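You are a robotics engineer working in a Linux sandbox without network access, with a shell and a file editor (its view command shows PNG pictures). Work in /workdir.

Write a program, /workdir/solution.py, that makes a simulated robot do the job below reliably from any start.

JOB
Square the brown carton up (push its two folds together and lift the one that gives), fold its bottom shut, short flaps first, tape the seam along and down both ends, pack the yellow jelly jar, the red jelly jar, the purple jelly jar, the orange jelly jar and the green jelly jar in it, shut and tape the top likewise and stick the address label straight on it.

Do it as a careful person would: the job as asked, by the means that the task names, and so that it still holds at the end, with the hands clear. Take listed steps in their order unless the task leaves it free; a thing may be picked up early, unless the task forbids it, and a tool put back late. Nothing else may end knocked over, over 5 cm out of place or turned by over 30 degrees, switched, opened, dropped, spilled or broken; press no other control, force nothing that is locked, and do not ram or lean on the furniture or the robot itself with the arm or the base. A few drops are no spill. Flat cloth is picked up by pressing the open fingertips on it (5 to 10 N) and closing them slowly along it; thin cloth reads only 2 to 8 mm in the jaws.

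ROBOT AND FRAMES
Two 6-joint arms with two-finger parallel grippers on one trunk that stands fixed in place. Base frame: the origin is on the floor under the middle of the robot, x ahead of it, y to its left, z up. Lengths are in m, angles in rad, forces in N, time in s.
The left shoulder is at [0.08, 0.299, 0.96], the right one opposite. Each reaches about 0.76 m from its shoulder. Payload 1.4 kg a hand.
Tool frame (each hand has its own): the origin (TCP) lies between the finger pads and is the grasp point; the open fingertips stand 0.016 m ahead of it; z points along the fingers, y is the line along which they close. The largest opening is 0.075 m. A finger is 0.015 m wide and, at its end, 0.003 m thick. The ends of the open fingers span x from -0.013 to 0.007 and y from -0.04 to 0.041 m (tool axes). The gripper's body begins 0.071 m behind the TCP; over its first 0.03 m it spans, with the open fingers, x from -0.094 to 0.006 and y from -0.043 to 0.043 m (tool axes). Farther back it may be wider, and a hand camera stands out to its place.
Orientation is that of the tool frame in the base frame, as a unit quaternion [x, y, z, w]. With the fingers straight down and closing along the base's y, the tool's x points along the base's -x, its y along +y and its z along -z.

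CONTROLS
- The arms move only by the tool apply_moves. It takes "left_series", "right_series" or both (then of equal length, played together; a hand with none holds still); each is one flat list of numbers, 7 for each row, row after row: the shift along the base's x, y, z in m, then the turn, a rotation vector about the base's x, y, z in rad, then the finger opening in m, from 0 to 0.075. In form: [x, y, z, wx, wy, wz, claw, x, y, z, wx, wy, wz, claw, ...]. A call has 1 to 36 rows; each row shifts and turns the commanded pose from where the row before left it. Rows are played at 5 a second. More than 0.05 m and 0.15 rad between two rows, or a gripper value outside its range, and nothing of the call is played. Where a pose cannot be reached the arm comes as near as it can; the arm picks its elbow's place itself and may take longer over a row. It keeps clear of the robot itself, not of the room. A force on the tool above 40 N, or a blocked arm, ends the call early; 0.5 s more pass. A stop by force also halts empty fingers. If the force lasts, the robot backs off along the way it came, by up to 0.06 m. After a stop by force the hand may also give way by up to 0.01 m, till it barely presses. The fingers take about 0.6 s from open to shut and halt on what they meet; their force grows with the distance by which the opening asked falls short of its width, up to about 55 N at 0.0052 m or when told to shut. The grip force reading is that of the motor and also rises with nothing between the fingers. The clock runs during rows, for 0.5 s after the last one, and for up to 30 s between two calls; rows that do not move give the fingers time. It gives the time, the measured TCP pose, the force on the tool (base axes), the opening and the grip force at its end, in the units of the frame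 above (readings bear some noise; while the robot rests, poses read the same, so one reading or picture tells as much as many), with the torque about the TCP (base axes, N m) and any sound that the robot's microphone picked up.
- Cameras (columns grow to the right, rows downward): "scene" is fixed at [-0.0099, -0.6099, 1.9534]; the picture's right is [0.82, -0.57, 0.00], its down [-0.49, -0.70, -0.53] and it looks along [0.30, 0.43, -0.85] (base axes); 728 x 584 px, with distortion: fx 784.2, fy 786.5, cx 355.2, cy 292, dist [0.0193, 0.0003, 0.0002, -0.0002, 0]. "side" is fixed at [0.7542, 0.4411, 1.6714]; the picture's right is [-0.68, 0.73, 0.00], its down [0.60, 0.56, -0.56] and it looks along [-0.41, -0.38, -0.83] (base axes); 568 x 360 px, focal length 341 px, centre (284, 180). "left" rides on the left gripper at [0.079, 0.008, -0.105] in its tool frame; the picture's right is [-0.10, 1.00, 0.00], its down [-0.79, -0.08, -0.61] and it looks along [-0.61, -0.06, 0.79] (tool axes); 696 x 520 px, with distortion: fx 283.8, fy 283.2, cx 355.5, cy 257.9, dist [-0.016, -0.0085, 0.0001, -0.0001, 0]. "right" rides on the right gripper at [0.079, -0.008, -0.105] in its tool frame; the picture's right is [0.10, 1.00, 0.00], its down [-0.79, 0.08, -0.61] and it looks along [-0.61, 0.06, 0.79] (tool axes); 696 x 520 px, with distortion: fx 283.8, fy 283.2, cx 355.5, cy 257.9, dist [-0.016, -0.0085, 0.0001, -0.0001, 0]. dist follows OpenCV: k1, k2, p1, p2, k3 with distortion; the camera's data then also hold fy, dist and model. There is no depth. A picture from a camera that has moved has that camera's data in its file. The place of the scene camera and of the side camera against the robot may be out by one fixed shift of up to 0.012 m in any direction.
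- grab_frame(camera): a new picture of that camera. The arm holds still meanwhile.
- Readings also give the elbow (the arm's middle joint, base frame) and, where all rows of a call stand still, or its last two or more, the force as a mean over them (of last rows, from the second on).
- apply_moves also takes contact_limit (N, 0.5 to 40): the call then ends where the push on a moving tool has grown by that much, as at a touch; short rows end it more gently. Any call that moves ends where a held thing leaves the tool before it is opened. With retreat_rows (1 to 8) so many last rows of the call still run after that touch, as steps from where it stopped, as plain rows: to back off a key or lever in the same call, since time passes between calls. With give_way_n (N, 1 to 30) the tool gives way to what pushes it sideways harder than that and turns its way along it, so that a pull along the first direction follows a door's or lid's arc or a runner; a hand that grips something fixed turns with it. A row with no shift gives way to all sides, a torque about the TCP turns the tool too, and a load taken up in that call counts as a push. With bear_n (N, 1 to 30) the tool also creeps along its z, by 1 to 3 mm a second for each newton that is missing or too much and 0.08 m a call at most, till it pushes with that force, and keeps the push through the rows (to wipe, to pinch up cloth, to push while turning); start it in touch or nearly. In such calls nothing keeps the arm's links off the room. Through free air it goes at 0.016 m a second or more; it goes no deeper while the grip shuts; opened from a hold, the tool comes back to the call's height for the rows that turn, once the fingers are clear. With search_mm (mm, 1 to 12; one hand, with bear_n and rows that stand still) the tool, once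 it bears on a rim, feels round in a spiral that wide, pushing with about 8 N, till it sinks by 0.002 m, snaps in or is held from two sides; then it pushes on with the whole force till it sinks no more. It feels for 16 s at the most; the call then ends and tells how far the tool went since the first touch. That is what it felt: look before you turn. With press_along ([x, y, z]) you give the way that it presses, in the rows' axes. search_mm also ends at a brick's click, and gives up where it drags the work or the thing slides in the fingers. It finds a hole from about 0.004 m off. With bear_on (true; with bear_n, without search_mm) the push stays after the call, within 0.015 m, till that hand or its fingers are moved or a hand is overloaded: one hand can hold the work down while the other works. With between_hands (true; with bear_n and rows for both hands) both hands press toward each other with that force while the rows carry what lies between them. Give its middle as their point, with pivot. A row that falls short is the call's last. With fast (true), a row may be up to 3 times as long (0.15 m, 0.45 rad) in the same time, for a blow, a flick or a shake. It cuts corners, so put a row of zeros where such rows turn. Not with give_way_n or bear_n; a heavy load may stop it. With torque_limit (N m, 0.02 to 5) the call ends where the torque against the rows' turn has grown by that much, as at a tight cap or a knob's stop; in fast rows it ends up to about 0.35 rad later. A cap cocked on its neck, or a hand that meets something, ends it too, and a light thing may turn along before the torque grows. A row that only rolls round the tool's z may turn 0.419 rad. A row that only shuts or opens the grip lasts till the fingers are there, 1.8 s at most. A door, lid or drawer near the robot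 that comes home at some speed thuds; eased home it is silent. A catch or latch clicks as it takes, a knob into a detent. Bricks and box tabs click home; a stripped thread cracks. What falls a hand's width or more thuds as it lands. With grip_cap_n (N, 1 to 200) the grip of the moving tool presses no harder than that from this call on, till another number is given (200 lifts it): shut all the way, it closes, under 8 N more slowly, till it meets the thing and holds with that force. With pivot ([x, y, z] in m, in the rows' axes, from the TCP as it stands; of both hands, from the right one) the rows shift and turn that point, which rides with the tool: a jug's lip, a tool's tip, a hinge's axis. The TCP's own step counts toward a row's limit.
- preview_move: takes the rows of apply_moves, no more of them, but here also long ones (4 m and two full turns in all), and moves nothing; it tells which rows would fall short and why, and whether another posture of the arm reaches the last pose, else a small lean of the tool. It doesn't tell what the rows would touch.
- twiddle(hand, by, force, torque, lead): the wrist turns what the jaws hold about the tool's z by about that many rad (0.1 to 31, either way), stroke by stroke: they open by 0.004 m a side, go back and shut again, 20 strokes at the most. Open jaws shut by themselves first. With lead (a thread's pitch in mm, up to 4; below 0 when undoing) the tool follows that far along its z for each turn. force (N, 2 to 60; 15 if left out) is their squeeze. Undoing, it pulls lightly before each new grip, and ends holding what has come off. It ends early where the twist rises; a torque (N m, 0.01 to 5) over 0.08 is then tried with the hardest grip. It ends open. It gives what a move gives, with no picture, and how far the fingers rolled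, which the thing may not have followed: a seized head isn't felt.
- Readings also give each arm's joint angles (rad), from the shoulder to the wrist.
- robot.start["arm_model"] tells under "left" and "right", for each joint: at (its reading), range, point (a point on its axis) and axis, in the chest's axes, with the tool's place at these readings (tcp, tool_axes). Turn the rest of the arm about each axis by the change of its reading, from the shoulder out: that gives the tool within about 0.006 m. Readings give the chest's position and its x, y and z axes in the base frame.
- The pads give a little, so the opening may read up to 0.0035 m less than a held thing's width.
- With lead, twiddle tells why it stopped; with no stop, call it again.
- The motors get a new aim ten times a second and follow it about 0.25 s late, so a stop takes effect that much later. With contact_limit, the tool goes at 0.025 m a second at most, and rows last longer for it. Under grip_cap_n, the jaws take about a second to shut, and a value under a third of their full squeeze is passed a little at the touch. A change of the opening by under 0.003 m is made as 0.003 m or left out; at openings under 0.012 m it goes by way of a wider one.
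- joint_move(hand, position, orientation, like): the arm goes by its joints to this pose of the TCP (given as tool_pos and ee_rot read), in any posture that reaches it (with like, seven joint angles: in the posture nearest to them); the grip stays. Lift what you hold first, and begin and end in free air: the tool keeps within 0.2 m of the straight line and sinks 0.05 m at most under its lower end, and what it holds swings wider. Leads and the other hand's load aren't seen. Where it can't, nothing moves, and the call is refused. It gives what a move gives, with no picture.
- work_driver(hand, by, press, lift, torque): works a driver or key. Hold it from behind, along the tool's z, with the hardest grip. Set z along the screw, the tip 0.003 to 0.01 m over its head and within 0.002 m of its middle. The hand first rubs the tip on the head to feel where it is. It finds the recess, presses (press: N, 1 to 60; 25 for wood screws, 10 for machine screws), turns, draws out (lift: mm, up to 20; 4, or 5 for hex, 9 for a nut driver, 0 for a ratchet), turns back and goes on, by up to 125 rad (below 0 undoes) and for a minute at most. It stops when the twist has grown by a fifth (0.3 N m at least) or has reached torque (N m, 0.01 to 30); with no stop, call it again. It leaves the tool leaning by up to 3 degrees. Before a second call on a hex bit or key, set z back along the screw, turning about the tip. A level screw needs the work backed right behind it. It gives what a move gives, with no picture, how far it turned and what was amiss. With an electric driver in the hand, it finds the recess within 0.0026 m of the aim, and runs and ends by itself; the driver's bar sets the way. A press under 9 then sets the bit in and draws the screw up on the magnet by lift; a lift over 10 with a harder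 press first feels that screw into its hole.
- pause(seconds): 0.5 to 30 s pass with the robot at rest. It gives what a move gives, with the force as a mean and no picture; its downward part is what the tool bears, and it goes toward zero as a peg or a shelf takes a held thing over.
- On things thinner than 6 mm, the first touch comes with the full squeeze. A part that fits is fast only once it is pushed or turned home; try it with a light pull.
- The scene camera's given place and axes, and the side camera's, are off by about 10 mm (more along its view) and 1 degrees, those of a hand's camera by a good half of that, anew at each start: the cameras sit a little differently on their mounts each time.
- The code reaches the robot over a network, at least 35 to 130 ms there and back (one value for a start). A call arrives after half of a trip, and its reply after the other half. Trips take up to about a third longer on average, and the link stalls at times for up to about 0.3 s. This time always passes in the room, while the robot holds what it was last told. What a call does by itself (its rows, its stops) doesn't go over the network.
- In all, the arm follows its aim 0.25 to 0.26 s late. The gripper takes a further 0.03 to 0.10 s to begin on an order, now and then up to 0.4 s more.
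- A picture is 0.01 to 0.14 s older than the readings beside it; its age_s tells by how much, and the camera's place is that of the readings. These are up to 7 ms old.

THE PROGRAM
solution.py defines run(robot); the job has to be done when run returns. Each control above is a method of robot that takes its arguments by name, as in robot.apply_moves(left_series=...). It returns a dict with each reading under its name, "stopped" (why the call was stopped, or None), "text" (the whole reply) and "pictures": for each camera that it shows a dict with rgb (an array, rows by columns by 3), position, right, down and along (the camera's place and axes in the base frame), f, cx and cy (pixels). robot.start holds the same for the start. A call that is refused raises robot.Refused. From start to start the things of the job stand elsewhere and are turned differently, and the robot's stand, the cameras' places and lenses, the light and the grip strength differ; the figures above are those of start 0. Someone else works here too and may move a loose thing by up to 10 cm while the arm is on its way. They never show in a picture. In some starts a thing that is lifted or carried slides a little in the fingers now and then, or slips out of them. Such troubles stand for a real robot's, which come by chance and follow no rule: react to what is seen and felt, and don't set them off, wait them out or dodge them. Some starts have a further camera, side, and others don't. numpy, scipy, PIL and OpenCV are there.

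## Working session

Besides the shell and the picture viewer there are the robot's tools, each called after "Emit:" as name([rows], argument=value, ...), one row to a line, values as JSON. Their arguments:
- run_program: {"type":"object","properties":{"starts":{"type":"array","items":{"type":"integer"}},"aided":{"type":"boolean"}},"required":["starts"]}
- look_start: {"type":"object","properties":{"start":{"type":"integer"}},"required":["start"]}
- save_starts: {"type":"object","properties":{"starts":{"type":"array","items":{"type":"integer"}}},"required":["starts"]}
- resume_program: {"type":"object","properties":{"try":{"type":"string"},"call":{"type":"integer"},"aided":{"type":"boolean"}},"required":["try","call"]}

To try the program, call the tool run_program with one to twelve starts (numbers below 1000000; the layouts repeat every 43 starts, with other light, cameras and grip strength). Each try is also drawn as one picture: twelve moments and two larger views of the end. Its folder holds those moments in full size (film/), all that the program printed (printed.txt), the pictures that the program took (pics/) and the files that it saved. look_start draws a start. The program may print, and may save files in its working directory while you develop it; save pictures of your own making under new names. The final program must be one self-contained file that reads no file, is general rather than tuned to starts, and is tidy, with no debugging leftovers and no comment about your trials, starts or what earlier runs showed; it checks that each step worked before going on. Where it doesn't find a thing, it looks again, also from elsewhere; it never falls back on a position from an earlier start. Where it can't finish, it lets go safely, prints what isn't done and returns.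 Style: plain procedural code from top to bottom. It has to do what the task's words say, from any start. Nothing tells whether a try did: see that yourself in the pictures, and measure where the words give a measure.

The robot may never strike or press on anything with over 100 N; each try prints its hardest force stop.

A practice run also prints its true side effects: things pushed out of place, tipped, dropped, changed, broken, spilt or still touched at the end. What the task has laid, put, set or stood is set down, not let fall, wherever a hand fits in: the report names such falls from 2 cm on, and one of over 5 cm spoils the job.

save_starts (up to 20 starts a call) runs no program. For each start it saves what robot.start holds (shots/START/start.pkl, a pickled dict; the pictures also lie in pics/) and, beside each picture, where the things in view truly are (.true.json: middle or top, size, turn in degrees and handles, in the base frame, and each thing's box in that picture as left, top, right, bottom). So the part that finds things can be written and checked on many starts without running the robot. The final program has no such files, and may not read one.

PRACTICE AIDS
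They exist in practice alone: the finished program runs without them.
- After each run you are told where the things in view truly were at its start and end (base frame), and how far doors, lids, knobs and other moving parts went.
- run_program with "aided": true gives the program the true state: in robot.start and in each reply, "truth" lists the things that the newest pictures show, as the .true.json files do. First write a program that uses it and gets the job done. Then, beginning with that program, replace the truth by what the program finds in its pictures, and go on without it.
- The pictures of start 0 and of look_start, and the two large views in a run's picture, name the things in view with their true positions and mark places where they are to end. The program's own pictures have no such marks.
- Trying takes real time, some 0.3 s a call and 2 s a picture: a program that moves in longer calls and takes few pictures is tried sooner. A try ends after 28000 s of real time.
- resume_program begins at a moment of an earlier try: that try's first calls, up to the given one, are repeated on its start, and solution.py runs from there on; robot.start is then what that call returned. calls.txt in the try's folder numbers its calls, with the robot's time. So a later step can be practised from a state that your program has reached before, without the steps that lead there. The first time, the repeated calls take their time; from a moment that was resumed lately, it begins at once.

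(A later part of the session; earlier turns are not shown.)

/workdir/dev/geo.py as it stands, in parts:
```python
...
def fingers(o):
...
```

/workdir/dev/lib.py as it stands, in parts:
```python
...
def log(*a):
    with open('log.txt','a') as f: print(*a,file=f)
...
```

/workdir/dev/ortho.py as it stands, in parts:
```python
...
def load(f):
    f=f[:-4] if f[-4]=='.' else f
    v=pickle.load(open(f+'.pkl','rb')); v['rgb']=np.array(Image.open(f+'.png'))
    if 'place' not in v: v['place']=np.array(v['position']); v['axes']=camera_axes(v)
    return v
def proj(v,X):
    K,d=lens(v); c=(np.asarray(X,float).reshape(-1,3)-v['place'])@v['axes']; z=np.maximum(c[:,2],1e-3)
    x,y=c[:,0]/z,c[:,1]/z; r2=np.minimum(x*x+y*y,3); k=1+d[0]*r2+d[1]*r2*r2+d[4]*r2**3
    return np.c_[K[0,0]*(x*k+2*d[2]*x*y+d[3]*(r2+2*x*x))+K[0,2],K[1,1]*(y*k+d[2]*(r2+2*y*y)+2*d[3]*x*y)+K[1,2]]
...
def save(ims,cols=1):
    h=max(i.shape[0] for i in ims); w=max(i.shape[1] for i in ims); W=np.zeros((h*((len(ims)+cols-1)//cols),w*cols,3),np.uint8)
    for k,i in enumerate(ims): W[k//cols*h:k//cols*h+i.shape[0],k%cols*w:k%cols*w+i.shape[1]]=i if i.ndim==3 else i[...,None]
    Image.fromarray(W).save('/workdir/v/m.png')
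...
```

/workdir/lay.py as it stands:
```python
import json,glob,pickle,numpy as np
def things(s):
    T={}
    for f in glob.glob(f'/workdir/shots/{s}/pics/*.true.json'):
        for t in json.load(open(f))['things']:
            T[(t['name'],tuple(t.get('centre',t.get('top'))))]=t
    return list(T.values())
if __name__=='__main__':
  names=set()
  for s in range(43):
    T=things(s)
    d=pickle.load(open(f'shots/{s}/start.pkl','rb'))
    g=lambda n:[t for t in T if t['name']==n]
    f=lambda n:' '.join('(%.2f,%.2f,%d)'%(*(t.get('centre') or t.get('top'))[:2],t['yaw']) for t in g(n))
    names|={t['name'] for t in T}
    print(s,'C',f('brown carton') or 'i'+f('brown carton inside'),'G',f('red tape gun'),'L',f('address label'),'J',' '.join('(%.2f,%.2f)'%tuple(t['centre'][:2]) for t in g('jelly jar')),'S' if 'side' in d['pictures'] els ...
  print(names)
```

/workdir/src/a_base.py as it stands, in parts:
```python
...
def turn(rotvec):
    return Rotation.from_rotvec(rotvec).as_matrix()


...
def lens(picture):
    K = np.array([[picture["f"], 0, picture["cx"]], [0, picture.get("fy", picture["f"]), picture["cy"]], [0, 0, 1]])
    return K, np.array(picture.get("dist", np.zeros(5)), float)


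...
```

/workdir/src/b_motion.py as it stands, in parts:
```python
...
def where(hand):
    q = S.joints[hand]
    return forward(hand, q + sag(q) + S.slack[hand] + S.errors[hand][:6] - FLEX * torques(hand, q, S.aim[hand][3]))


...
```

Emit:
run_program(starts=[0,1,2,9,21,29], aided=false)

```text
start 0: the program ran to its end; ended at 28 s after 27 calls; force stops 0; side effects: none; picture: runs/102_start0/film.png
truly, at the start (base frame, m): brown carton middle [0.471, 0.103, 0.742], turned -99.0 degrees; jelly jar middle [0.396, 0.29, 0.772], turned 55.0 degrees; brown carton inside top [0.427, 0.11, 0.818], turned -99.0 degrees; jelly jar middle [0.346, 0.448, 0.772], turned -96.0 degrees; jelly jar middle [0.46, 0.433, 0.772], turned 130.0 degrees; jelly jar middle [0.391, -0.45, 0.772], turned 171.0 degrees; jelly jar middle [0.492, -0.428, 0.772], turned 122.0 degrees; address label middle [0.542, 0.301, 0.815], turned -89.0 degrees; brown carton left bottom flap middle [0.393, 0.151, 0.748], turned to 0.0 degrees (shut 90.0, open 0.0); brown carton front bottom flap middle [0.383, 0.117, 0.742], turned to 0.0 degrees (shut 90.0, open 0.0); brown carton left wall middle [0.477, 0.138, 0.748], turned to 2.0 degrees (shut 90.0, open 0.0); label feeder middle [0.568, 0.302, 0.777], turned -89.0 degrees; red tape gun middle [0.499, -0.254, 0.769], turned 5.0 degrees; brown carton left top flap middle [0.561, 0.124, 0.748], turned to 0.0 degrees (shut 90.0, open 0.0); parcel twine middle [0.61, -0.44, 0.778], turned -90.0 degrees; brown carton front top flap middle [0.559, 0.089, 0.742], turned to 0.0 degrees (shut 90.0, open 0.0)
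truly, at the end (base frame, m): jelly jar middle [0.396, 0.29, 0.772], turned 55.0 degrees; brown carton inside top [0.427, 0.11, 0.818], turned -99.0 degrees; jelly jar middle [0.346, 0.448, 0.772], turned -96.0 degrees; jelly jar middle [0.46, 0.433, 0.772], turned 130.0 degrees; jelly jar middle [0.391, -0.45, 0.772], turned 171.0 degrees; jelly jar middle [0.492, -0.428, 0.772], turned 122.0 degrees; address label middle [0.542, 0.301, 0.815], turned -89.0 degrees; brown carton left bottom flap middle [0.393, 0.151, 0.748], turned to 0.0 degrees (shut 90.0, open 0.0); brown carton front bottom flap middle [0.383, 0.117, 0.742], turned to 0.0 degrees (shut 90.0, open 0.0); brown carton right bottom flap middle [0.358, -0.066, 0.744], turned to -0.0 degrees (shut 90.0, open 0.0); brown carton left wall middle [0.477, 0.138, 0.748], turned to 2.0 degrees (shut 90.0, open 0.0); brown carton back bottom flap middle [0.36, -0.031, 0.751], turned to 0.0 degrees (shut 90.0, open 0.0); red tape gun middle [0.499, -0.254, 0.769], turned 5.0 degrees; brown carton right wall middle [0.442, -0.08, 0.744], turned to 2.0 degrees (shut 90.0, open 0.0); brown carton back wall middle [0.448, -0.045, 0.751], turned to 178.0 degrees (shut 90.0, open 0.0); label feeder middle [0.568, 0.302, 0.777], turned -89.0 degrees
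truly, parts that move: brown carton left bottom flap turns from 90 (shut) to 0 (open) degrees: 0 at the start, 0 to 0 on the way, 0 at the end; brown carton front bottom flap turns from 90 (shut) to 0 (open) degrees: 0 at the start, 0 to 0 on the way, 0 at the end; brown carton left wall turns from 90 (shut) to 0 (open) degrees: 2 at the start, 2 to 2 on the way, 2 at the end; brown carton left top flap turns from 90 (shut) to 0 (open) degrees: 0 at the start, 0 to 0 on the way, 0 at the end; brown carton front top flap turns from 90 (shut) to 0 (open) degrees: 0 at the start, 0 to 0 on the way, 0 at the end; brown carton right bottom flap turns from 90 (shut) to 0 (open) degrees: -0 at the start, -0 to -0 on the way, -0 at the end; brown carton right wall turns from 90 (shut) to 0 (open) degrees: 2 at the start, 2 to 2 on the way, 2 at the end; brown carton right top flap turns from 90 (shut) to 0 (open) degrees: -0 at the start, -0 to -0 on the way, -0 at the end

start 1: the program ran to its end; ended at 30 s after 27 calls; force stops 0; side effects: none; picture: runs/102_start1/film.png
truly, at the start (base frame, m): brown carton middle [0.484, -0.119, 0.742], turned -62.0 degrees; jelly jar middle [0.536, 0.262, 0.772], turned -148.0 degrees; brown carton inside top [0.444, -0.14, 0.818], turned -62.0 degrees; jelly jar middle [0.624, 0.28, 0.772], turned -137.0 degrees; jelly jar middle [0.449, 0.091, 0.772], turned -89.0 degrees; jelly jar middle [0.407, -0.589, 0.772], turned -6.0 degrees; jelly jar middle [0.506, -0.574, 0.772], turned -143.0 degrees; address label middle [0.638, 0.14, 0.815], turned -79.0 degrees; brown carton back bottom flap middle [0.475, -0.293, 0.751], turned to 0.0 degrees (shut 90.0, open 0.0); brown carton right bottom flap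 middle [0.495, -0.323, 0.744], turned to -0.0 degrees (shut 90.0, open 0.0); gift tag box middle [0.62, 0.385, 0.755], turned -82.0 degrees; red tape gun middle [0.559, -0.433, 0.769], turned 10.0 degrees; brown carton front bottom flap middle [0.405, -0.161, 0.742], turned to 0.0 degrees (shut 90.0, open 0.0)
truly, at the end (base frame, m): brown carton middle [0.484, -0.119, 0.742], turned -62.0 degrees; jelly jar middle [0.536, 0.262, 0.772], turned -148.0 degrees; brown carton inside top [0.444, -0.14, 0.818], turned -62.0 degrees; jelly jar middle [0.624, 0.28, 0.772], turned -137.0 degrees; jelly jar middle [0.449, 0.091, 0.772], turned -89.0 degrees; jelly jar middle [0.407, -0.589, 0.772], turned -6.0 degrees; jelly jar middle [0.506, -0.574, 0.772], turned -143.0 degrees; address label middle [0.638, 0.14, 0.815], turned -79.0 degrees; brown carton left bottom flap middle [0.392, -0.128, 0.748], turned to 0.0 degrees (shut 90.0, open 0.0); brown carton front bottom flap middle [0.405, -0.161, 0.742], turned to 0.0 degrees (shut 90.0, open 0.0); brown carton back bottom flap middle [0.475, -0.293, 0.751], turned to 0.0 degrees (shut 90.0, open 0.0); brown carton left wall middle [0.468, -0.088, 0.748], turned to 2.0 degrees (shut 90.0, open 0.0); brown carton back wall middle [0.554, -0.252, 0.751], turned to 178.0 degrees (shut 90.0, open 0.0); brown carton left top flap middle [0.543, -0.049, 0.748], turned to 0.0 degrees (shut 90.0, open 0.0); brown carton front top flap middle [0.563, -0.078, 0.742], turned to 0.0 degrees (shut 90.0, open 0.0); brown carton back top flap middle [0.632, -0.211, 0.751], turned to 0.0 degrees (shut 90.0, open 0.0)
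truly, parts that move: brown carton back bottom flap turns from 90 (shut) to 0 (open) degrees: 0 at the start, 0 to 0 on the way, 0 at the end; brown carton right bottom flap turns from 90 (shut) to 0 (open) degrees: -0 at the start, -0 to -0 on the way, -0 at the end; brown carton front bottom flap turns from 90 (shut) to 0 (open) degrees: 0 at the start, 0 to 0 on the way, 0 at the end; brown carton left bottom flap turns from 90 (shut) to 0 (open) degrees: 0 at the start, 0 to 0 on the way, 0 at the end; brown carton back wall turns from 90 (shut) to 0 (open) degrees: 178 at the start, 178 to 178 on the way, 178 at the end; brown carton left wall turns from 90 (shut) to 0 (open) degrees: 2 at the start, 2 to 2 on the way, 2 at the end; brown carton back top flap turns from 90 (shut) to 0 (open) degrees: 0 at the start, 0 to 0 on the way, 0 at the end; brown carton left top flap turns from 90 (shut) to 0 (open) degrees: 0 at the start, 0 to 0 on the way, 0 at the end

start 2: the program ran to its end; ended at 28 s after 27 calls; force stops 0; side effects: none; picture: runs/102_start2/film.png
truly, at the start (base frame, m): brown carton middle [0.495, 0.085, 0.742], turned -90.0 degrees; jelly jar middle [0.414, 0.472, 0.772], turned -6.0 degrees; brown carton inside top [0.45, 0.085, 0.818], turned -90.0 degrees; jelly jar middle [0.374, 0.347, 0.772], turned 90.0 degrees; jelly jar middle [0.682, 0.167, 0.772], turned -81.0 degrees; jelly jar middle [0.408, -0.485, 0.772], turned -178.0 degrees; jelly jar middle [0.54, -0.455, 0.772], turned 132.0 degrees; address label middle [0.59, 0.305, 0.815], turned -90.0 degrees; brown carton back bottom flap middle [0.406, -0.065, 0.751], turned to 0.0 degrees (shut 90.0, open 0.0); brown carton right bottom flap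 middle [0.41, -0.1, 0.744], turned to -0.0 degrees (shut 90.0, open 0.0); brown carton front bottom flap middle [0.406, 0.085, 0.742], turned to 0.0 degrees (shut 90.0, open 0.0); brown carton back wall middle [0.495, -0.065, 0.751], turned to 178.0 degrees (shut 90.0, open 0.0); brown carton left bottom flap middle [0.41, 0.12, 0.748], turned to 0.0 degrees (shut 90.0, open 0.0); brown carton left wall middle [0.495, 0.12, 0.748], turned to 2.0 degrees (shut 90.0, open 0.0); brown carton back top flap middle [0.584, -0.065, 0.751], turned to 0.0 degrees (shut 90.0, open 0.0); brown carton front top flap middle [0.584, 0.085, 0.742], turned to 0.0 degrees (shut 90.0, open 0.0)
truly, at the end (base frame, m): brown carton middle [0.495, 0.085, 0.742], turned -90.0 degrees; jelly jar middle [0.414, 0.472, 0.772], turned -6.0 degrees; brown carton inside top [0.45, 0.085, 0.818], turned -90.0 degrees; jelly jar middle [0.374, 0.347, 0.772], turned 90.0 degrees; jelly jar middle [0.682, 0.167, 0.772], turned -81.0 degrees; jelly jar middle [0.408, -0.485, 0.772], turned -178.0 degrees; jelly jar middle [0.54, -0.455, 0.772], turned 132.0 degrees; address label middle [0.59, 0.305, 0.815], turned -90.0 degrees; brown carton left bottom flap middle [0.41, 0.12, 0.748], turned to 0.0 degrees (shut 90.0, open 0.0); brown carton front bottom flap middle [0.406, 0.085, 0.742], turned to 0.0 degrees (shut 90.0, open 0.0); brown carton back bottom flap middle [0.406, -0.065, 0.751], turned to 0.0 degrees (shut 90.0, open 0.0); brown carton left wall middle [0.495, 0.12, 0.748], turned to 2.0 degrees (shut 90.0, open 0.0); brown carton back wall middle [0.495, -0.065, 0.751], turned to 178.0 degrees (shut 90.0, open 0.0); red tape gun middle [0.539, -0.303, 0.769], turned 5.0 degrees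; brown carton left top flap middle [0.58, 0.12, 0.748], turned to 0.0 degrees (shut 90.0, open 0.0); label feeder middle [0.616, 0.305, 0.777], turned -90.0 degrees
truly, parts that move: brown carton back bottom flap turns from 90 (shut) to 0 (open) degrees: 0 at the start, 0 to 0 on the way, 0 at the end; brown carton right bottom flap turns from 90 (shut) to 0 (open) degrees: -0 at the start, -0 to -0 on the way, -0 at the end; brown carton front bottom flap turns from 90 (shut) to 0 (open) degrees: 0 at the start, 0 to 0 on the way, 0 at the end; brown carton back wall turns from 90 (shut) to 0 (open) degrees: 178 at the start, 178 to 178 on the way, 178 at the end; brown carton left bottom flap turns from 90 (shut) to 0 (open) degrees: 0 at the start, 0 to 0 on the way, 0 at the end; brown carton left wall turns from 90 (shut) to 0 (open) degrees: 2 at the start, 2 to 2 on the way, 2 at the end; brown carton back top flap turns from 90 (shut) to 0 (open) degrees: 0 at the start, 0 to 0 on the way, 0 at the end; brown carton front top flap turns from 90 (shut) to 0 (open) degrees: 0 at the start, 0 to 0 on the way, 0 at the end

start 9: the program ran to its end; ended at 29 s after 27 calls; force stops 0; side effects: none; picture: runs/102_start9/film.png
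truly, at the start (base frame, m): brown carton middle [0.514, 0.071, 0.742], turned -89.0 degrees; jelly jar middle [0.685, 0.17, 0.772], turned -162.0 degrees; brown carton inside top [0.469, 0.07, 0.818], turned -89.0 degrees; jelly jar middle [0.431, 0.469, 0.772], turned 148.0 degrees; jelly jar middle [0.516, 0.43, 0.772], turned -135.0 degrees; jelly jar middle [0.407, -0.455, 0.772], turned -170.0 degrees; jelly jar middle [0.484, -0.506, 0.772], turned -65.0 degrees; address label middle [0.509, 0.27, 0.815], turned -99.0 degrees; red tape gun middle [0.546, -0.297, 0.769], turned 11.0 degrees; brown carton right bottom flap middle [0.43, -0.115, 0.744], turned to -0.0 degrees (shut 90.0, open 0.0); label feeder middle [0.535, 0.266, 0.777], turned -99.0 degrees; parcel twine middle [0.66, -0.54, 0.778], turned -90.0 degrees; brown carton back bottom flap middle [0.426, -0.08, 0.751], turned to 0.0 degrees (shut 90.0, open 0.0); gift tag box middle [0.62, 0.485, 0.755], turned -82.0 degrees
truly, at the end (base frame, m): brown carton middle [0.514, 0.071, 0.742], turned -89.0 degrees; jelly jar middle [0.685, 0.17, 0.772], turned -162.0 degrees; brown carton inside top [0.469, 0.07, 0.818], turned -89.0 degrees; jelly jar middle [0.431, 0.469, 0.772], turned 148.0 degrees; jelly jar middle [0.516, 0.43, 0.772], turned -135.0 degrees; jelly jar middle [0.407, -0.455, 0.772], turned -170.0 degrees; jelly jar middle [0.484, -0.506, 0.772], turned -65.0 degrees; address label middle [0.509, 0.27, 0.815], turned -99.0 degrees; brown carton right bottom flap middle [0.43, -0.115, 0.744], turned to -0.0 degrees (shut 90.0, open 0.0); brown carton left bottom flap middle [0.428, 0.105, 0.748], turned to 0.0 degrees (shut 90.0, open 0.0); brown carton back bottom flap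 middle [0.426, -0.08, 0.751], turned to 0.0 degrees (shut 90.0, open 0.0); brown carton front bottom flap middle [0.425, 0.07, 0.742], turned to 0.0 degrees (shut 90.0, open 0.0); label feeder middle [0.535, 0.266, 0.777], turned -99.0 degrees; brown carton left wall middle [0.513, 0.106, 0.748], turned to 2.0 degrees (shut 90.0, open 0.0); brown carton right wall middle [0.515, -0.115, 0.744], turned to 2.0 degrees (shut 90.0, open 0.0); brown carton back wall middle [0.515, -0.079, 0.751], turned to 178.0 degrees (shut 90.0, open 0.0)
truly, parts that move: brown carton right bottom flap turns from 90 (shut) to 0 (open) degrees: -0 at the start, -0 to -0 on the way, -0 at the end; brown carton back bottom flap turns from 90 (shut) to 0 (open) degrees: 0 at the start, 0 to 0 on the way, 0 at the end; brown carton left bottom flap turns from 90 (shut) to 0 (open) degrees: 0 at the start, 0 to 0 on the way, 0 at the end; brown carton front bottom flap turns from 90 (shut) to 0 (open) degrees: 0 at the start, 0 to 0 on the way, 0 at the end; brown carton left wall turns from 90 (shut) to 0 (open) degrees: 2 at the start, 2 to 2 on the way, 2 at the end; brown carton right wall turns from 90 (shut) to 0 (open) degrees: 2 at the start, 2 to 2 on the way, 2 at the end; brown carton back wall turns from 90 (shut) to 0 (open) degrees: 178 at the start, 178 to 178 on the way, 178 at the end

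start 21: the program ran to its end; ended at 28 s after 27 calls; force stops 0; side effects: none; picture: runs/102_start21/film.png
truly, at the start (base frame, m): brown carton middle [0.495, -0.065, 0.742], turned -90.0 degrees; jelly jar middle [0.672, -0.096, 0.772], turned -157.0 degrees; brown carton inside top [0.45, -0.065, 0.818], turned -90.0 degrees; jelly jar middle [0.462, 0.168, 0.772], turned 123.0 degrees; jelly jar middle [0.485, 0.089, 0.772], turned 15.0 degrees; jelly jar middle [0.542, -0.636, 0.772], turned 100.0 degrees; jelly jar middle [0.387, -0.619, 0.772], turned -133.0 degrees; address label middle [0.59, 0.155, 0.815], turned -90.0 degrees; gift tag box middle [0.62, 0.385, 0.755], turned -82.0 degrees; brown carton right bottom flap middle [0.41, -0.25, 0.744], turned to -0.0 degrees (shut 90.0, open 0.0); red tape gun middle [0.539, -0.453, 0.769], turned 5.0 degrees; brown carton back bottom flap middle [0.406, -0.215, 0.751], turned to 0.0 degrees (shut 90.0, open 0.0)
truly, at the end (base frame, m): jelly jar middle [0.672, -0.096, 0.772], turned -157.0 degrees; brown carton inside top [0.45, -0.065, 0.818], turned -90.0 degrees; jelly jar middle [0.462, 0.168, 0.772], turned 123.0 degrees; jelly jar middle [0.485, 0.089, 0.772], turned 15.0 degrees; jelly jar middle [0.542, -0.636, 0.772], turned 100.0 degrees; jelly jar middle [0.387, -0.619, 0.772], turned -133.0 degrees; address label middle [0.59, 0.155, 0.815], turned -90.0 degrees; brown carton back bottom flap middle [0.406, -0.215, 0.751], turned to 0.0 degrees (shut 90.0, open 0.0); brown carton back wall middle [0.495, -0.215, 0.751], turned to 178.0 degrees (shut 90.0, open 0.0); brown carton front bottom flap middle [0.406, -0.065, 0.742], turned to 0.0 degrees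 (shut 90.0, open 0.0); brown carton left bottom flap middle [0.41, -0.03, 0.748], turned to 0.0 degrees (shut 90.0, open 0.0); brown carton left wall middle [0.495, -0.03, 0.748], turned to 2.0 degrees (shut 90.0, open 0.0); brown carton back top flap middle [0.584, -0.215, 0.751], turned to 0.0 degrees (shut 90.0, open 0.0); label feeder middle [0.616, 0.155, 0.777], turned -90.0 degrees; red tape gun middle [0.539, -0.453, 0.769], turned 5.0 degrees; brown carton front top flap middle [0.584, -0.065, 0.742], turned to 0.0 degrees (shut 90.0, open 0.0)
truly, parts that move: brown carton right bottom flap turns from 90 (shut) to 0 (open) degrees: -0 at the start, -0 to -0 on the way, -0 at the end; brown carton back bottom flap turns from 90 (shut) to 0 (open) degrees: 0 at the start, 0 to 0 on the way, 0 at the end; brown carton back wall turns from 90 (shut) to 0 (open) degrees: 178 at the start, 178 to 178 on the way, 178 at the end; brown carton back top flap turns from 90 (shut) to 0 (open) degrees: 0 at the start, 0 to 0 on the way, 0 at the end; brown carton front bottom flap turns from 90 (shut) to 0 (open) degrees: 0 at the start, 0 to 0 on the way, 0 at the end; brown carton right wall turns from 90 (shut) to 0 (open) degrees: 2 at the start, 2 to 2 on the way, 2 at the end; brown carton left bottom flap turns from 90 (shut) to 0 (open) degrees: 0 at the start, 0 to 0 on the way, 0 at the end; brown carton left wall turns from 90 (shut) to 0 (open) degrees: 2 at the start, 2 to 2 on the way, 2 at the end

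start 29: the program ran to its end; ended at 28 s after 27 calls; force stops 0; side effects: none; picture: runs/102_start29/film.png
truly, at the start (base frame, m): brown carton middle [0.531, -0.134, 0.742], turned -101.0 degrees; jelly jar middle [0.426, 0.252, 0.772], turned -111.0 degrees; brown carton inside top [0.487, -0.125, 0.818], turned -101.0 degrees; jelly jar middle [0.39, 0.053, 0.772], turned -41.0 degrees; jelly jar middle [0.397, 0.387, 0.772], turned 24.0 degrees; jelly jar middle [0.411, -0.617, 0.772], turned -58.0 degrees; jelly jar middle [0.526, -0.633, 0.772], turned -31.0 degrees; address label middle [0.562, 0.119, 0.815], turned -66.0 degrees; brown carton back bottom flap middle [0.415, -0.264, 0.751], turned to 0.0 degrees (shut 90.0, open 0.0); brown carton right wall middle [0.496, -0.315, 0.744], turned to 2.0 degrees (shut 90.0, open 0.0); gift tag box middle [0.62, 0.385, 0.755], turned -82.0 degrees; brown carton back wall middle [0.502, -0.281, 0.751], turned to 178.0 degrees (shut 90.0, open 0.0); red tape gun middle [0.588, -0.478, 0.769], turned -10.0 degrees; brown carton right top flap middle [0.579, -0.331, 0.744], turned to -0.0 degrees (shut 90.0, open 0.0)
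truly, at the end (base frame, m): jelly jar middle [0.426, 0.252, 0.772], turned -111.0 degrees; brown carton inside top [0.487, -0.125, 0.818], turned -101.0 degrees; jelly jar middle [0.39, 0.053, 0.772], turned -41.0 degrees; jelly jar middle [0.397, 0.387, 0.772], turned 24.0 degrees; jelly jar middle [0.411, -0.617, 0.772], turned -58.0 degrees; jelly jar middle [0.526, -0.633, 0.772], turned -31.0 degrees; address label middle [0.562, 0.119, 0.815], turned -66.0 degrees; brown carton back bottom flap middle [0.415, -0.264, 0.751], turned to 0.0 degrees (shut 90.0, open 0.0); brown carton right bottom flap middle [0.412, -0.299, 0.744], turned to -0.0 degrees (shut 90.0, open 0.0); brown carton front bottom flap middle [0.443, -0.117, 0.742], turned to 0.0 degrees (shut 90.0, open 0.0); brown carton left bottom flap middle [0.454, -0.083, 0.748], turned to 0.0 degrees (shut 90.0, open 0.0); brown carton back wall middle [0.502, -0.281, 0.751], turned to 178.0 degrees (shut 90.0, open 0.0); brown carton right wall middle [0.496, -0.315, 0.744], turned to 2.0 degrees (shut 90.0, open 0.0); brown carton left wall middle [0.537, -0.099, 0.748], turned to 2.0 degrees (shut 90.0, open 0.0); label feeder middle [0.586, 0.129, 0.777], turned -66.0 degrees; brown carton back top flap middle [0.59, -0.298, 0.751], turned to 0.0 degrees (shut 90.0, open 0.0)
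truly, parts that move: brown carton back bottom flap turns from 90 (shut) to 0 (open) degrees: 0 at the start, 0 to 0 on the way, 0 at the end; brown carton right wall turns from 90 (shut) to 0 (open) degrees: 2 at the start, 2 to 2 on the way, 2 at the end; brown carton back wall turns from 90 (shut) to 0 (open) degrees: 178 at the start, 178 to 178 on the way, 178 at the end; brown carton right top flap turns from 90 (shut) to 0 (open) degrees: -0 at the start, -0 to -0 on the way, -0 at the end; brown carton back top flap turns from 90 (shut) to 0 (open) degrees: 0 at the start, 0 to 0 on the way, 0 at the end; brown carton front bottom flap turns from 90 (shut) to 0 (open) degrees: 0 at the start, 0 to 0 on the way, 0 at the end; brown carton left bottom flap turns from 90 (shut) to 0 (open) degrees: 0 at the start, 0 to 0 on the way, 0 at the end; brown carton right bottom flap turns from 90 (shut) to 0 (open) degrees: -0 at the start, -0 to -0 on the way, -0 at the end
```

```bash
cd /workdir; for r in $(ls -d runs/* | sort -V | tail -6); do cat $r/log.txt; done; cat dev/ortho.py
```

```text
/workdir/runs/102_start0 a3549db6
left [ 0.86  0.1  -0.06  1.76 -0.96 -1.33] [ 3.4  4.1 -7.5] [-0.57  0.2  -0.16] 392
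right [ 1.36 -0.03 -0.28  0.67 -2.12  2.79] [ 1.6 -0.6 -0.2] [-0.03  0.51  0.09] 392
/workdir/runs/102_start1 c70c52c1
left [ 0.94  0.03 -0.01  3.32 -0.15 -1.55] [-0.2 -3.   3.5] [ 0.32 -0.29  0.09] 419
right [ 0.25 -0.02  0.16  0.93  1.95 -2.39] [-3.4 -6.4 10.9] [ 0.39 -0.47  0.14] 419
/workdir/runs/102_start2 00af5ecc
left [-1.35  0.15  0.   -2.12  0.02  1.26] [ 8.  -1.3 -4.9] [-0.07  0.2   0.06] 487
right [-1.13  0.27  0.4   0.84 -0.49  0.14] [-13.3   0.9   6.6] [0.27 0.15 0.01] 487
/workdir/runs/102_start9 14d2981c
left [-0.19 -0.26  0.14  0.51  3.16 -1.  ] [ 0.3 -1.  -5.6] [-0.16 -0.    0.01] 571
right [ 0.71 -0.15  0.17 -0.93  0.31  2.05] [-1.5 -0.5  8.2] [0.46 0.15 0.07] 571
/workdir/runs/102_start21 1ef1369d
left [-1.24  0.08 -0.36 -1.11 -0.72 -1.1 ] [  5.    6.8 -16.1] [-0.55 -0.66 -0.25] 417
right [-0.98  0.26  0.36  1.52 -1.68  1.86] [ 7.8 -5.1  0.6] [ 0.49 -0.    0.18] 417
/workdir/runs/102_start29 33acd5aa
left [-1.58  0.24 -0.43 -3.29  1.34 -1.43] [-7.1  5.9  1.2] [-0.53 -0.   -0.26] 470
right [-0.68 -0.01  0.13 -0.78 -0.79 -0.25] [-3.  -0.2 -3.8] [-0.09 -0.05  0.  ] 470
import sys; sys.path.insert(0,'/workdir/dev')
from lib import *
from PIL import ImageDraw
def load(f):
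    f=f[:-4] if f[-4]=='.' else f
    v=pickle.load(open(f+'.pkl','rb')); v['rgb']=np.array(Image.open(f+'.png'))
    if 'place' not in v: v['place']=np.array(v['position']); v['axes']=camera_axes(v)
    return v
def proj(v,X):
    K,d=lens(v); c=(np.asarray(X,float).reshape(-1,3)-v['place'])@v['axes']; z=np.maximum(c[:,2],1e-3)
    x,y=c[:,0]/z,c[:,1]/z; r2=np.minimum(x*x+y*y,3); k=1+d[0]*r2+d[1]*r2*r2+d[4]*r2**3
    return np.c_[K[0,0]*(x*k+2*d[2]*x*y+d[3]*(r2+2*x*x))+K[0,2],K[1,1]*(y*k+d[2]*(r2+2*y*y)+2*d[3]*x*y)+K[1,2]]
def ortho(v,o,a,b,ra,rb,res=0.0005,grid=0.02):
    # picture: columns along a, rows along b
    A,B=np.meshgrid(np.arange(ra[0],ra[1],res),np.arange(rb[0],rb[1],res)); X=np.array(o)+A[...,None]*np.array(a)+B[...,None]*np.array(b)
    uv=proj(v,X).astype(np.float32).reshape(*A.shape,2); im=Image.fromarray(cv2.remap(v['rgb'],uv[...,0],uv[...,1],cv2.INTER_CUBIC)); d=ImageDraw.Draw(im)
    if grid:
        for x in np.arange(np.ceil(ra[0]/grid)*grid,ra[1],grid):
            d.text(((x-ra[0])/res-8,0),'%d'%round(x*1000),fill='blue')
            for y in np.arange(np.ceil(rb[0]/grid)*grid,rb[1],grid): c=((x-ra[0])/res,(y-rb[0])/res); d.ellipse((c[0]-1,c[1]-1,c[0]+1,c[1]+1),fill='blue')
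        for y in np.arange(np.ceil(rb[0]/grid)*grid,rb[1],grid): d.text((0,(y-rb[0])/res-5),'%d'%round(y*1000),fill='blue')
    return np.array(im)
def save(ims,cols=1):
    h=max(i.shape[0] for i in ims); w=max(i.shape[1] for i in ims); W=np.zeros((h*((len(ims)+cols-1)//cols),w*cols,3),np.uint8)
    for k,i in enumerate(ims): W[k//cols*h:k//cols*h+i.shape[0],k%cols*w:k%cols*w+i.shape[1]]=i if i.ndim==3 else i[...,None]
    Image.fromarray(W).save('/workdir/v/m.png')
def newest(): return sorted(glob.glob('/workdir/runs/*'))[-1]
```

```bash
cd /workdir; cat > dev/data.py <<'E'
import sys; sys.path.insert(0,'/workdir/dev'); sys.path.insert(0,'/workdir')
from ortho import *
import lay
def surveys():
    out={}
    for r in sorted(glob.glob('/workdir/runs/*_start*')):
        try: k=open(r+'/log.txt').readline().split()
        except: continue
        if len(k)==2 and len(k[1])==8 and os.path.exists(f'/workdir/cache/{k[1]}.pkl'): out[int(r.split('start')[1])]=f'/workdir/cache/{k[1]}.pkl'
    return out
def use(s):
    S.errors,S.doubt,S.points,S.views=pickle.load(open(surveys()[s],'rb')); return S.views
E
cat > /tmp/a.py <<'E'
import sys; sys.path.insert(0,'/workdir/dev')
from data import *
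ims=[]
for s in sorted(surveys()):
    V=use(s); print(s,(np.sqrt(np.diag(S.doubt))[[6,7,8,18,19,20]]*1000).round(1),np.degrees(np.sqrt(np.diag(S.doubt))[:6]).round(2))
    for h in HANDS:
        v=[v for v in V if v['hand']==h][3]; e=S.errors[h]; w=dict(v); w['place']=v['mount'][0]+e[6:9]; w['axes']=turn(e[9:12])@v['mount'][1]
        for sg in (-1,1):
            P=proj(w,[(0.007,sg*0.0375,0.016),(-0.007,sg*0.0375,0.016),(0.007,sg*0.0405,0.016)]); c=P[0].round().astype(int)
            im=cv2.resize(v['rgb'][c[1]-12:c[1]+24,c[0]-14:c[0]+14],None,fx=7,fy=7,interpolation=cv2.INTER_CUBIC)
            for p in P: cv2.circle(im,tuple(((p-c+[14.5,12.5])*7).astype(int)),3,(0,255,0),-1)
            cv2.putText(im,f'{s}{h[0]}',(2,14),0,0.5,(255,0,0)); ims.append(im)
save(ims,8)
E
python3 /tmp/a.py
```

```text
0 [0.3 1.1 0.5 0.4 1.1 0.6] [0.09 0.09 0.12 0.13 0.05 0.48]
1 [0.3 1.  0.5 0.4 1.  0.6] [0.08 0.09 0.13 0.14 0.05 0.48]
2 [0.3 1.1 0.5 0.3 0.9 0.6] [0.07 0.09 0.12 0.12 0.04 0.48]
9 [0.3 1.  0.4 0.3 1.  0.5] [0.07 0.09 0.12 0.12 0.04 0.48]
17 [0.3 1.  0.5 0.4 1.1 0.6] [0.08 0.09 0.12 0.12 0.05 0.48]
21 [0.4 1.1 0.6 0.4 1.1 0.6] [0.08 0.11 0.14 0.16 0.05 0.48]
29 [0.3 1.  0.5 0.3 1.  0.5] [0.07 0.09 0.12 0.13 0.05 0.48]
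```

View /workdir/v/m.png

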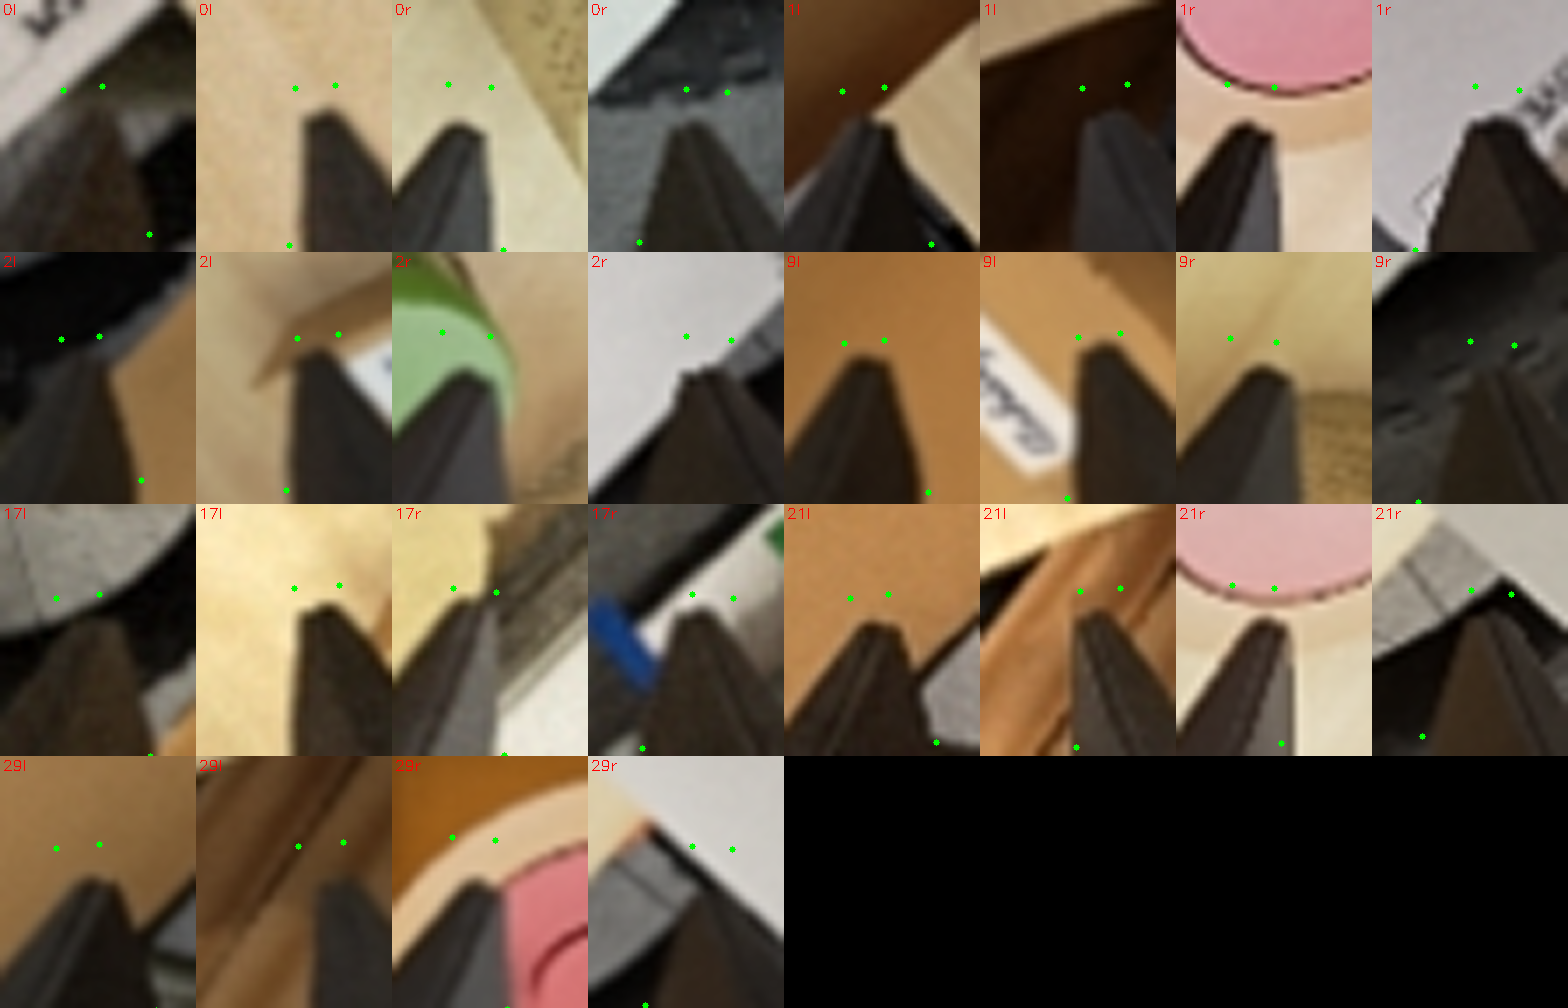

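```bash
cd /workdir; cat > src/e_see.py <<'E'


# ---------------------------------------------------------------- seeing

def project(view, points):
    """Pixels of points, and which of them the picture shows beside the hand's own fingers."""
    local = (points - view["place"]) @ view["axes"]
    xy = local[..., :2] / np.maximum(local[..., 2:], 0.02)
    K, dist = lens(view)
    r2 = np.minimum((xy * xy).sum(-1, keepdims=True), 3)
    pixels = xy * (1 + dist[0] * r2 + dist[1] * r2 * r2) * (K[0, 0], K[1, 1]) + K[:2, 2]
    index = np.clip(pixels + 0.5, 0, np.array(view["free"].shape[::-1]) - 1).astype(int)
    return pixels, view["free"][index[..., 1], index[..., 0]] & (local[..., 2] > 0.03)


def free_pixels(view):
    """Where neither this hand nor the picture's border is in the way."""
    free = np.zeros(view["rgb"].shape[:2], np.uint8)
    free[4:-4, 4:-4] = 1
    errors = S.errors[view["hand"]]
    tool = dict(view, place=view["mount"][0] + errors[6:9], axes=turn(errors[9:]) @ view["mount"][1], free=free)
    inner, outer = view["claw"] / 2 - 0.004, view["claw"] / 2 + 0.004
    finger = np.array([(0.009, inner, 0.017), (0.009, outer + 0.002, 0.017), (-0.012, inner, 0.017), (-0.09, inner, -0.04),
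                       (-0.09, outer + 0.03, -0.04), (0.01, outer + 0.032, -0.038), (0.01, inner, -0.05), (0.01, outer + 0.03, -0.055)])
    palm = np.array([(x, y, z) for x in (-0.094, 0.01) for y in (-0.055, 0.055) for z in (-0.04, -0.085)])
    for part in (finger, finger * (1, -1, 1), palm):
        cv2.fillConvexPoly(free, cv2.convexHull(project(tool, part)[0].astype(np.int32)), 0)
    return free > 0


def sample(image, pixels):
    flat = pixels.reshape(-1, pixels.shape[-2], 2).astype(np.float32)
    return cv2.remap(image, flat, None, cv2.INTER_LINEAR).reshape(pixels.shape[:-1] + image.shape[2:])


def grid(low, high, z, step):
    x, y = np.meshgrid(np.arange(low[0], high[0], step), np.arange(low[1], high[1], step), indexing="ij")
    return np.stack([x, y, np.full_like(x, z)], -1)


def layers(views, points):
    """The colours that each view gives to the points; not a number where it does not show them."""
    out = []
    for view in views:
        pixels, shown = project(view, points)
        out.append(np.where(shown[..., None], sample(view["rgb"], pixels), np.nan).astype(np.float32))
    return np.array(out)


def table_height(points):
    heights = points[(points[:, 0] > 0.3) & (points[:, 0] < 0.75), 2]
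    levels = np.arange(0.68, 0.8, 0.001)
    best = levels[np.argmax([(abs(heights - z) < 0.003).sum() for z in levels])]
    return np.median(heights[abs(heights - best) < 0.004])
E
cat > /tmp/a.py <<'E'
import sys; sys.path.insert(0,'/workdir/dev')
from data import *
import warnings; warnings.simplefilter('ignore')
ims=[]
for s in sorted(surveys()):
    V=use(s); z=table_height(S.points); P=S.points; k=(P[:,0]>0.3)&(P[:,0]<0.75)
    print(s,round(z,4),np.histogram(P[k,2]-z,np.arange(-0.021,0.1,0.006))[0])
    for v in V: v['claw']=0.075; v['free']=free_pixels(v)
    if s in (0,1,21,29):
      for dz in (0.004,0.065):
        G=grid((0.24,-0.72),(0.8,0.66),z+dz,0.0018); Y=layers(V,G); ims.append(np.nan_to_num(np.nanmedian(Y,0)).astype(np.uint8)[::-1,::-1])
save(ims,2)
E
time python3 /tmp/a.py
```

```text
0 0.7483 [ 1  2  2 10  3  2  4  1  2  4  2  1  4 27 12 10  2  4  3  5]
1 0.7481 [ 0  2  1 12  1  6  3  5  1  0  0  0  0  8  0  0  0  0  0  0]
2 0.7423 [2 4 2 8 6 5 5 2 1 0 0 0 0 4 1 0 0 0 0 0]
9 0.7473 [ 1  3  3 15  1  2  3  0  0  0  1  0  0  4 23  0  0  0  0  0]
17 0.7648 [ 4  1  1  6  2  2  2  5  3  0 17  2  0  0  0  0  0  0  0  0]
21 0.7427 [0 1 2 4 4 2 4 3 0 0 1 0 0 3 1 0 0 0 0 0]
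29 0.7453 [ 0  5  2 16  1 10 11  3  4  2  3  0  0 14  1  0  0  0  0  0]
real	0m15.008s
user	0m13.645s
sys	0m1.893s
```

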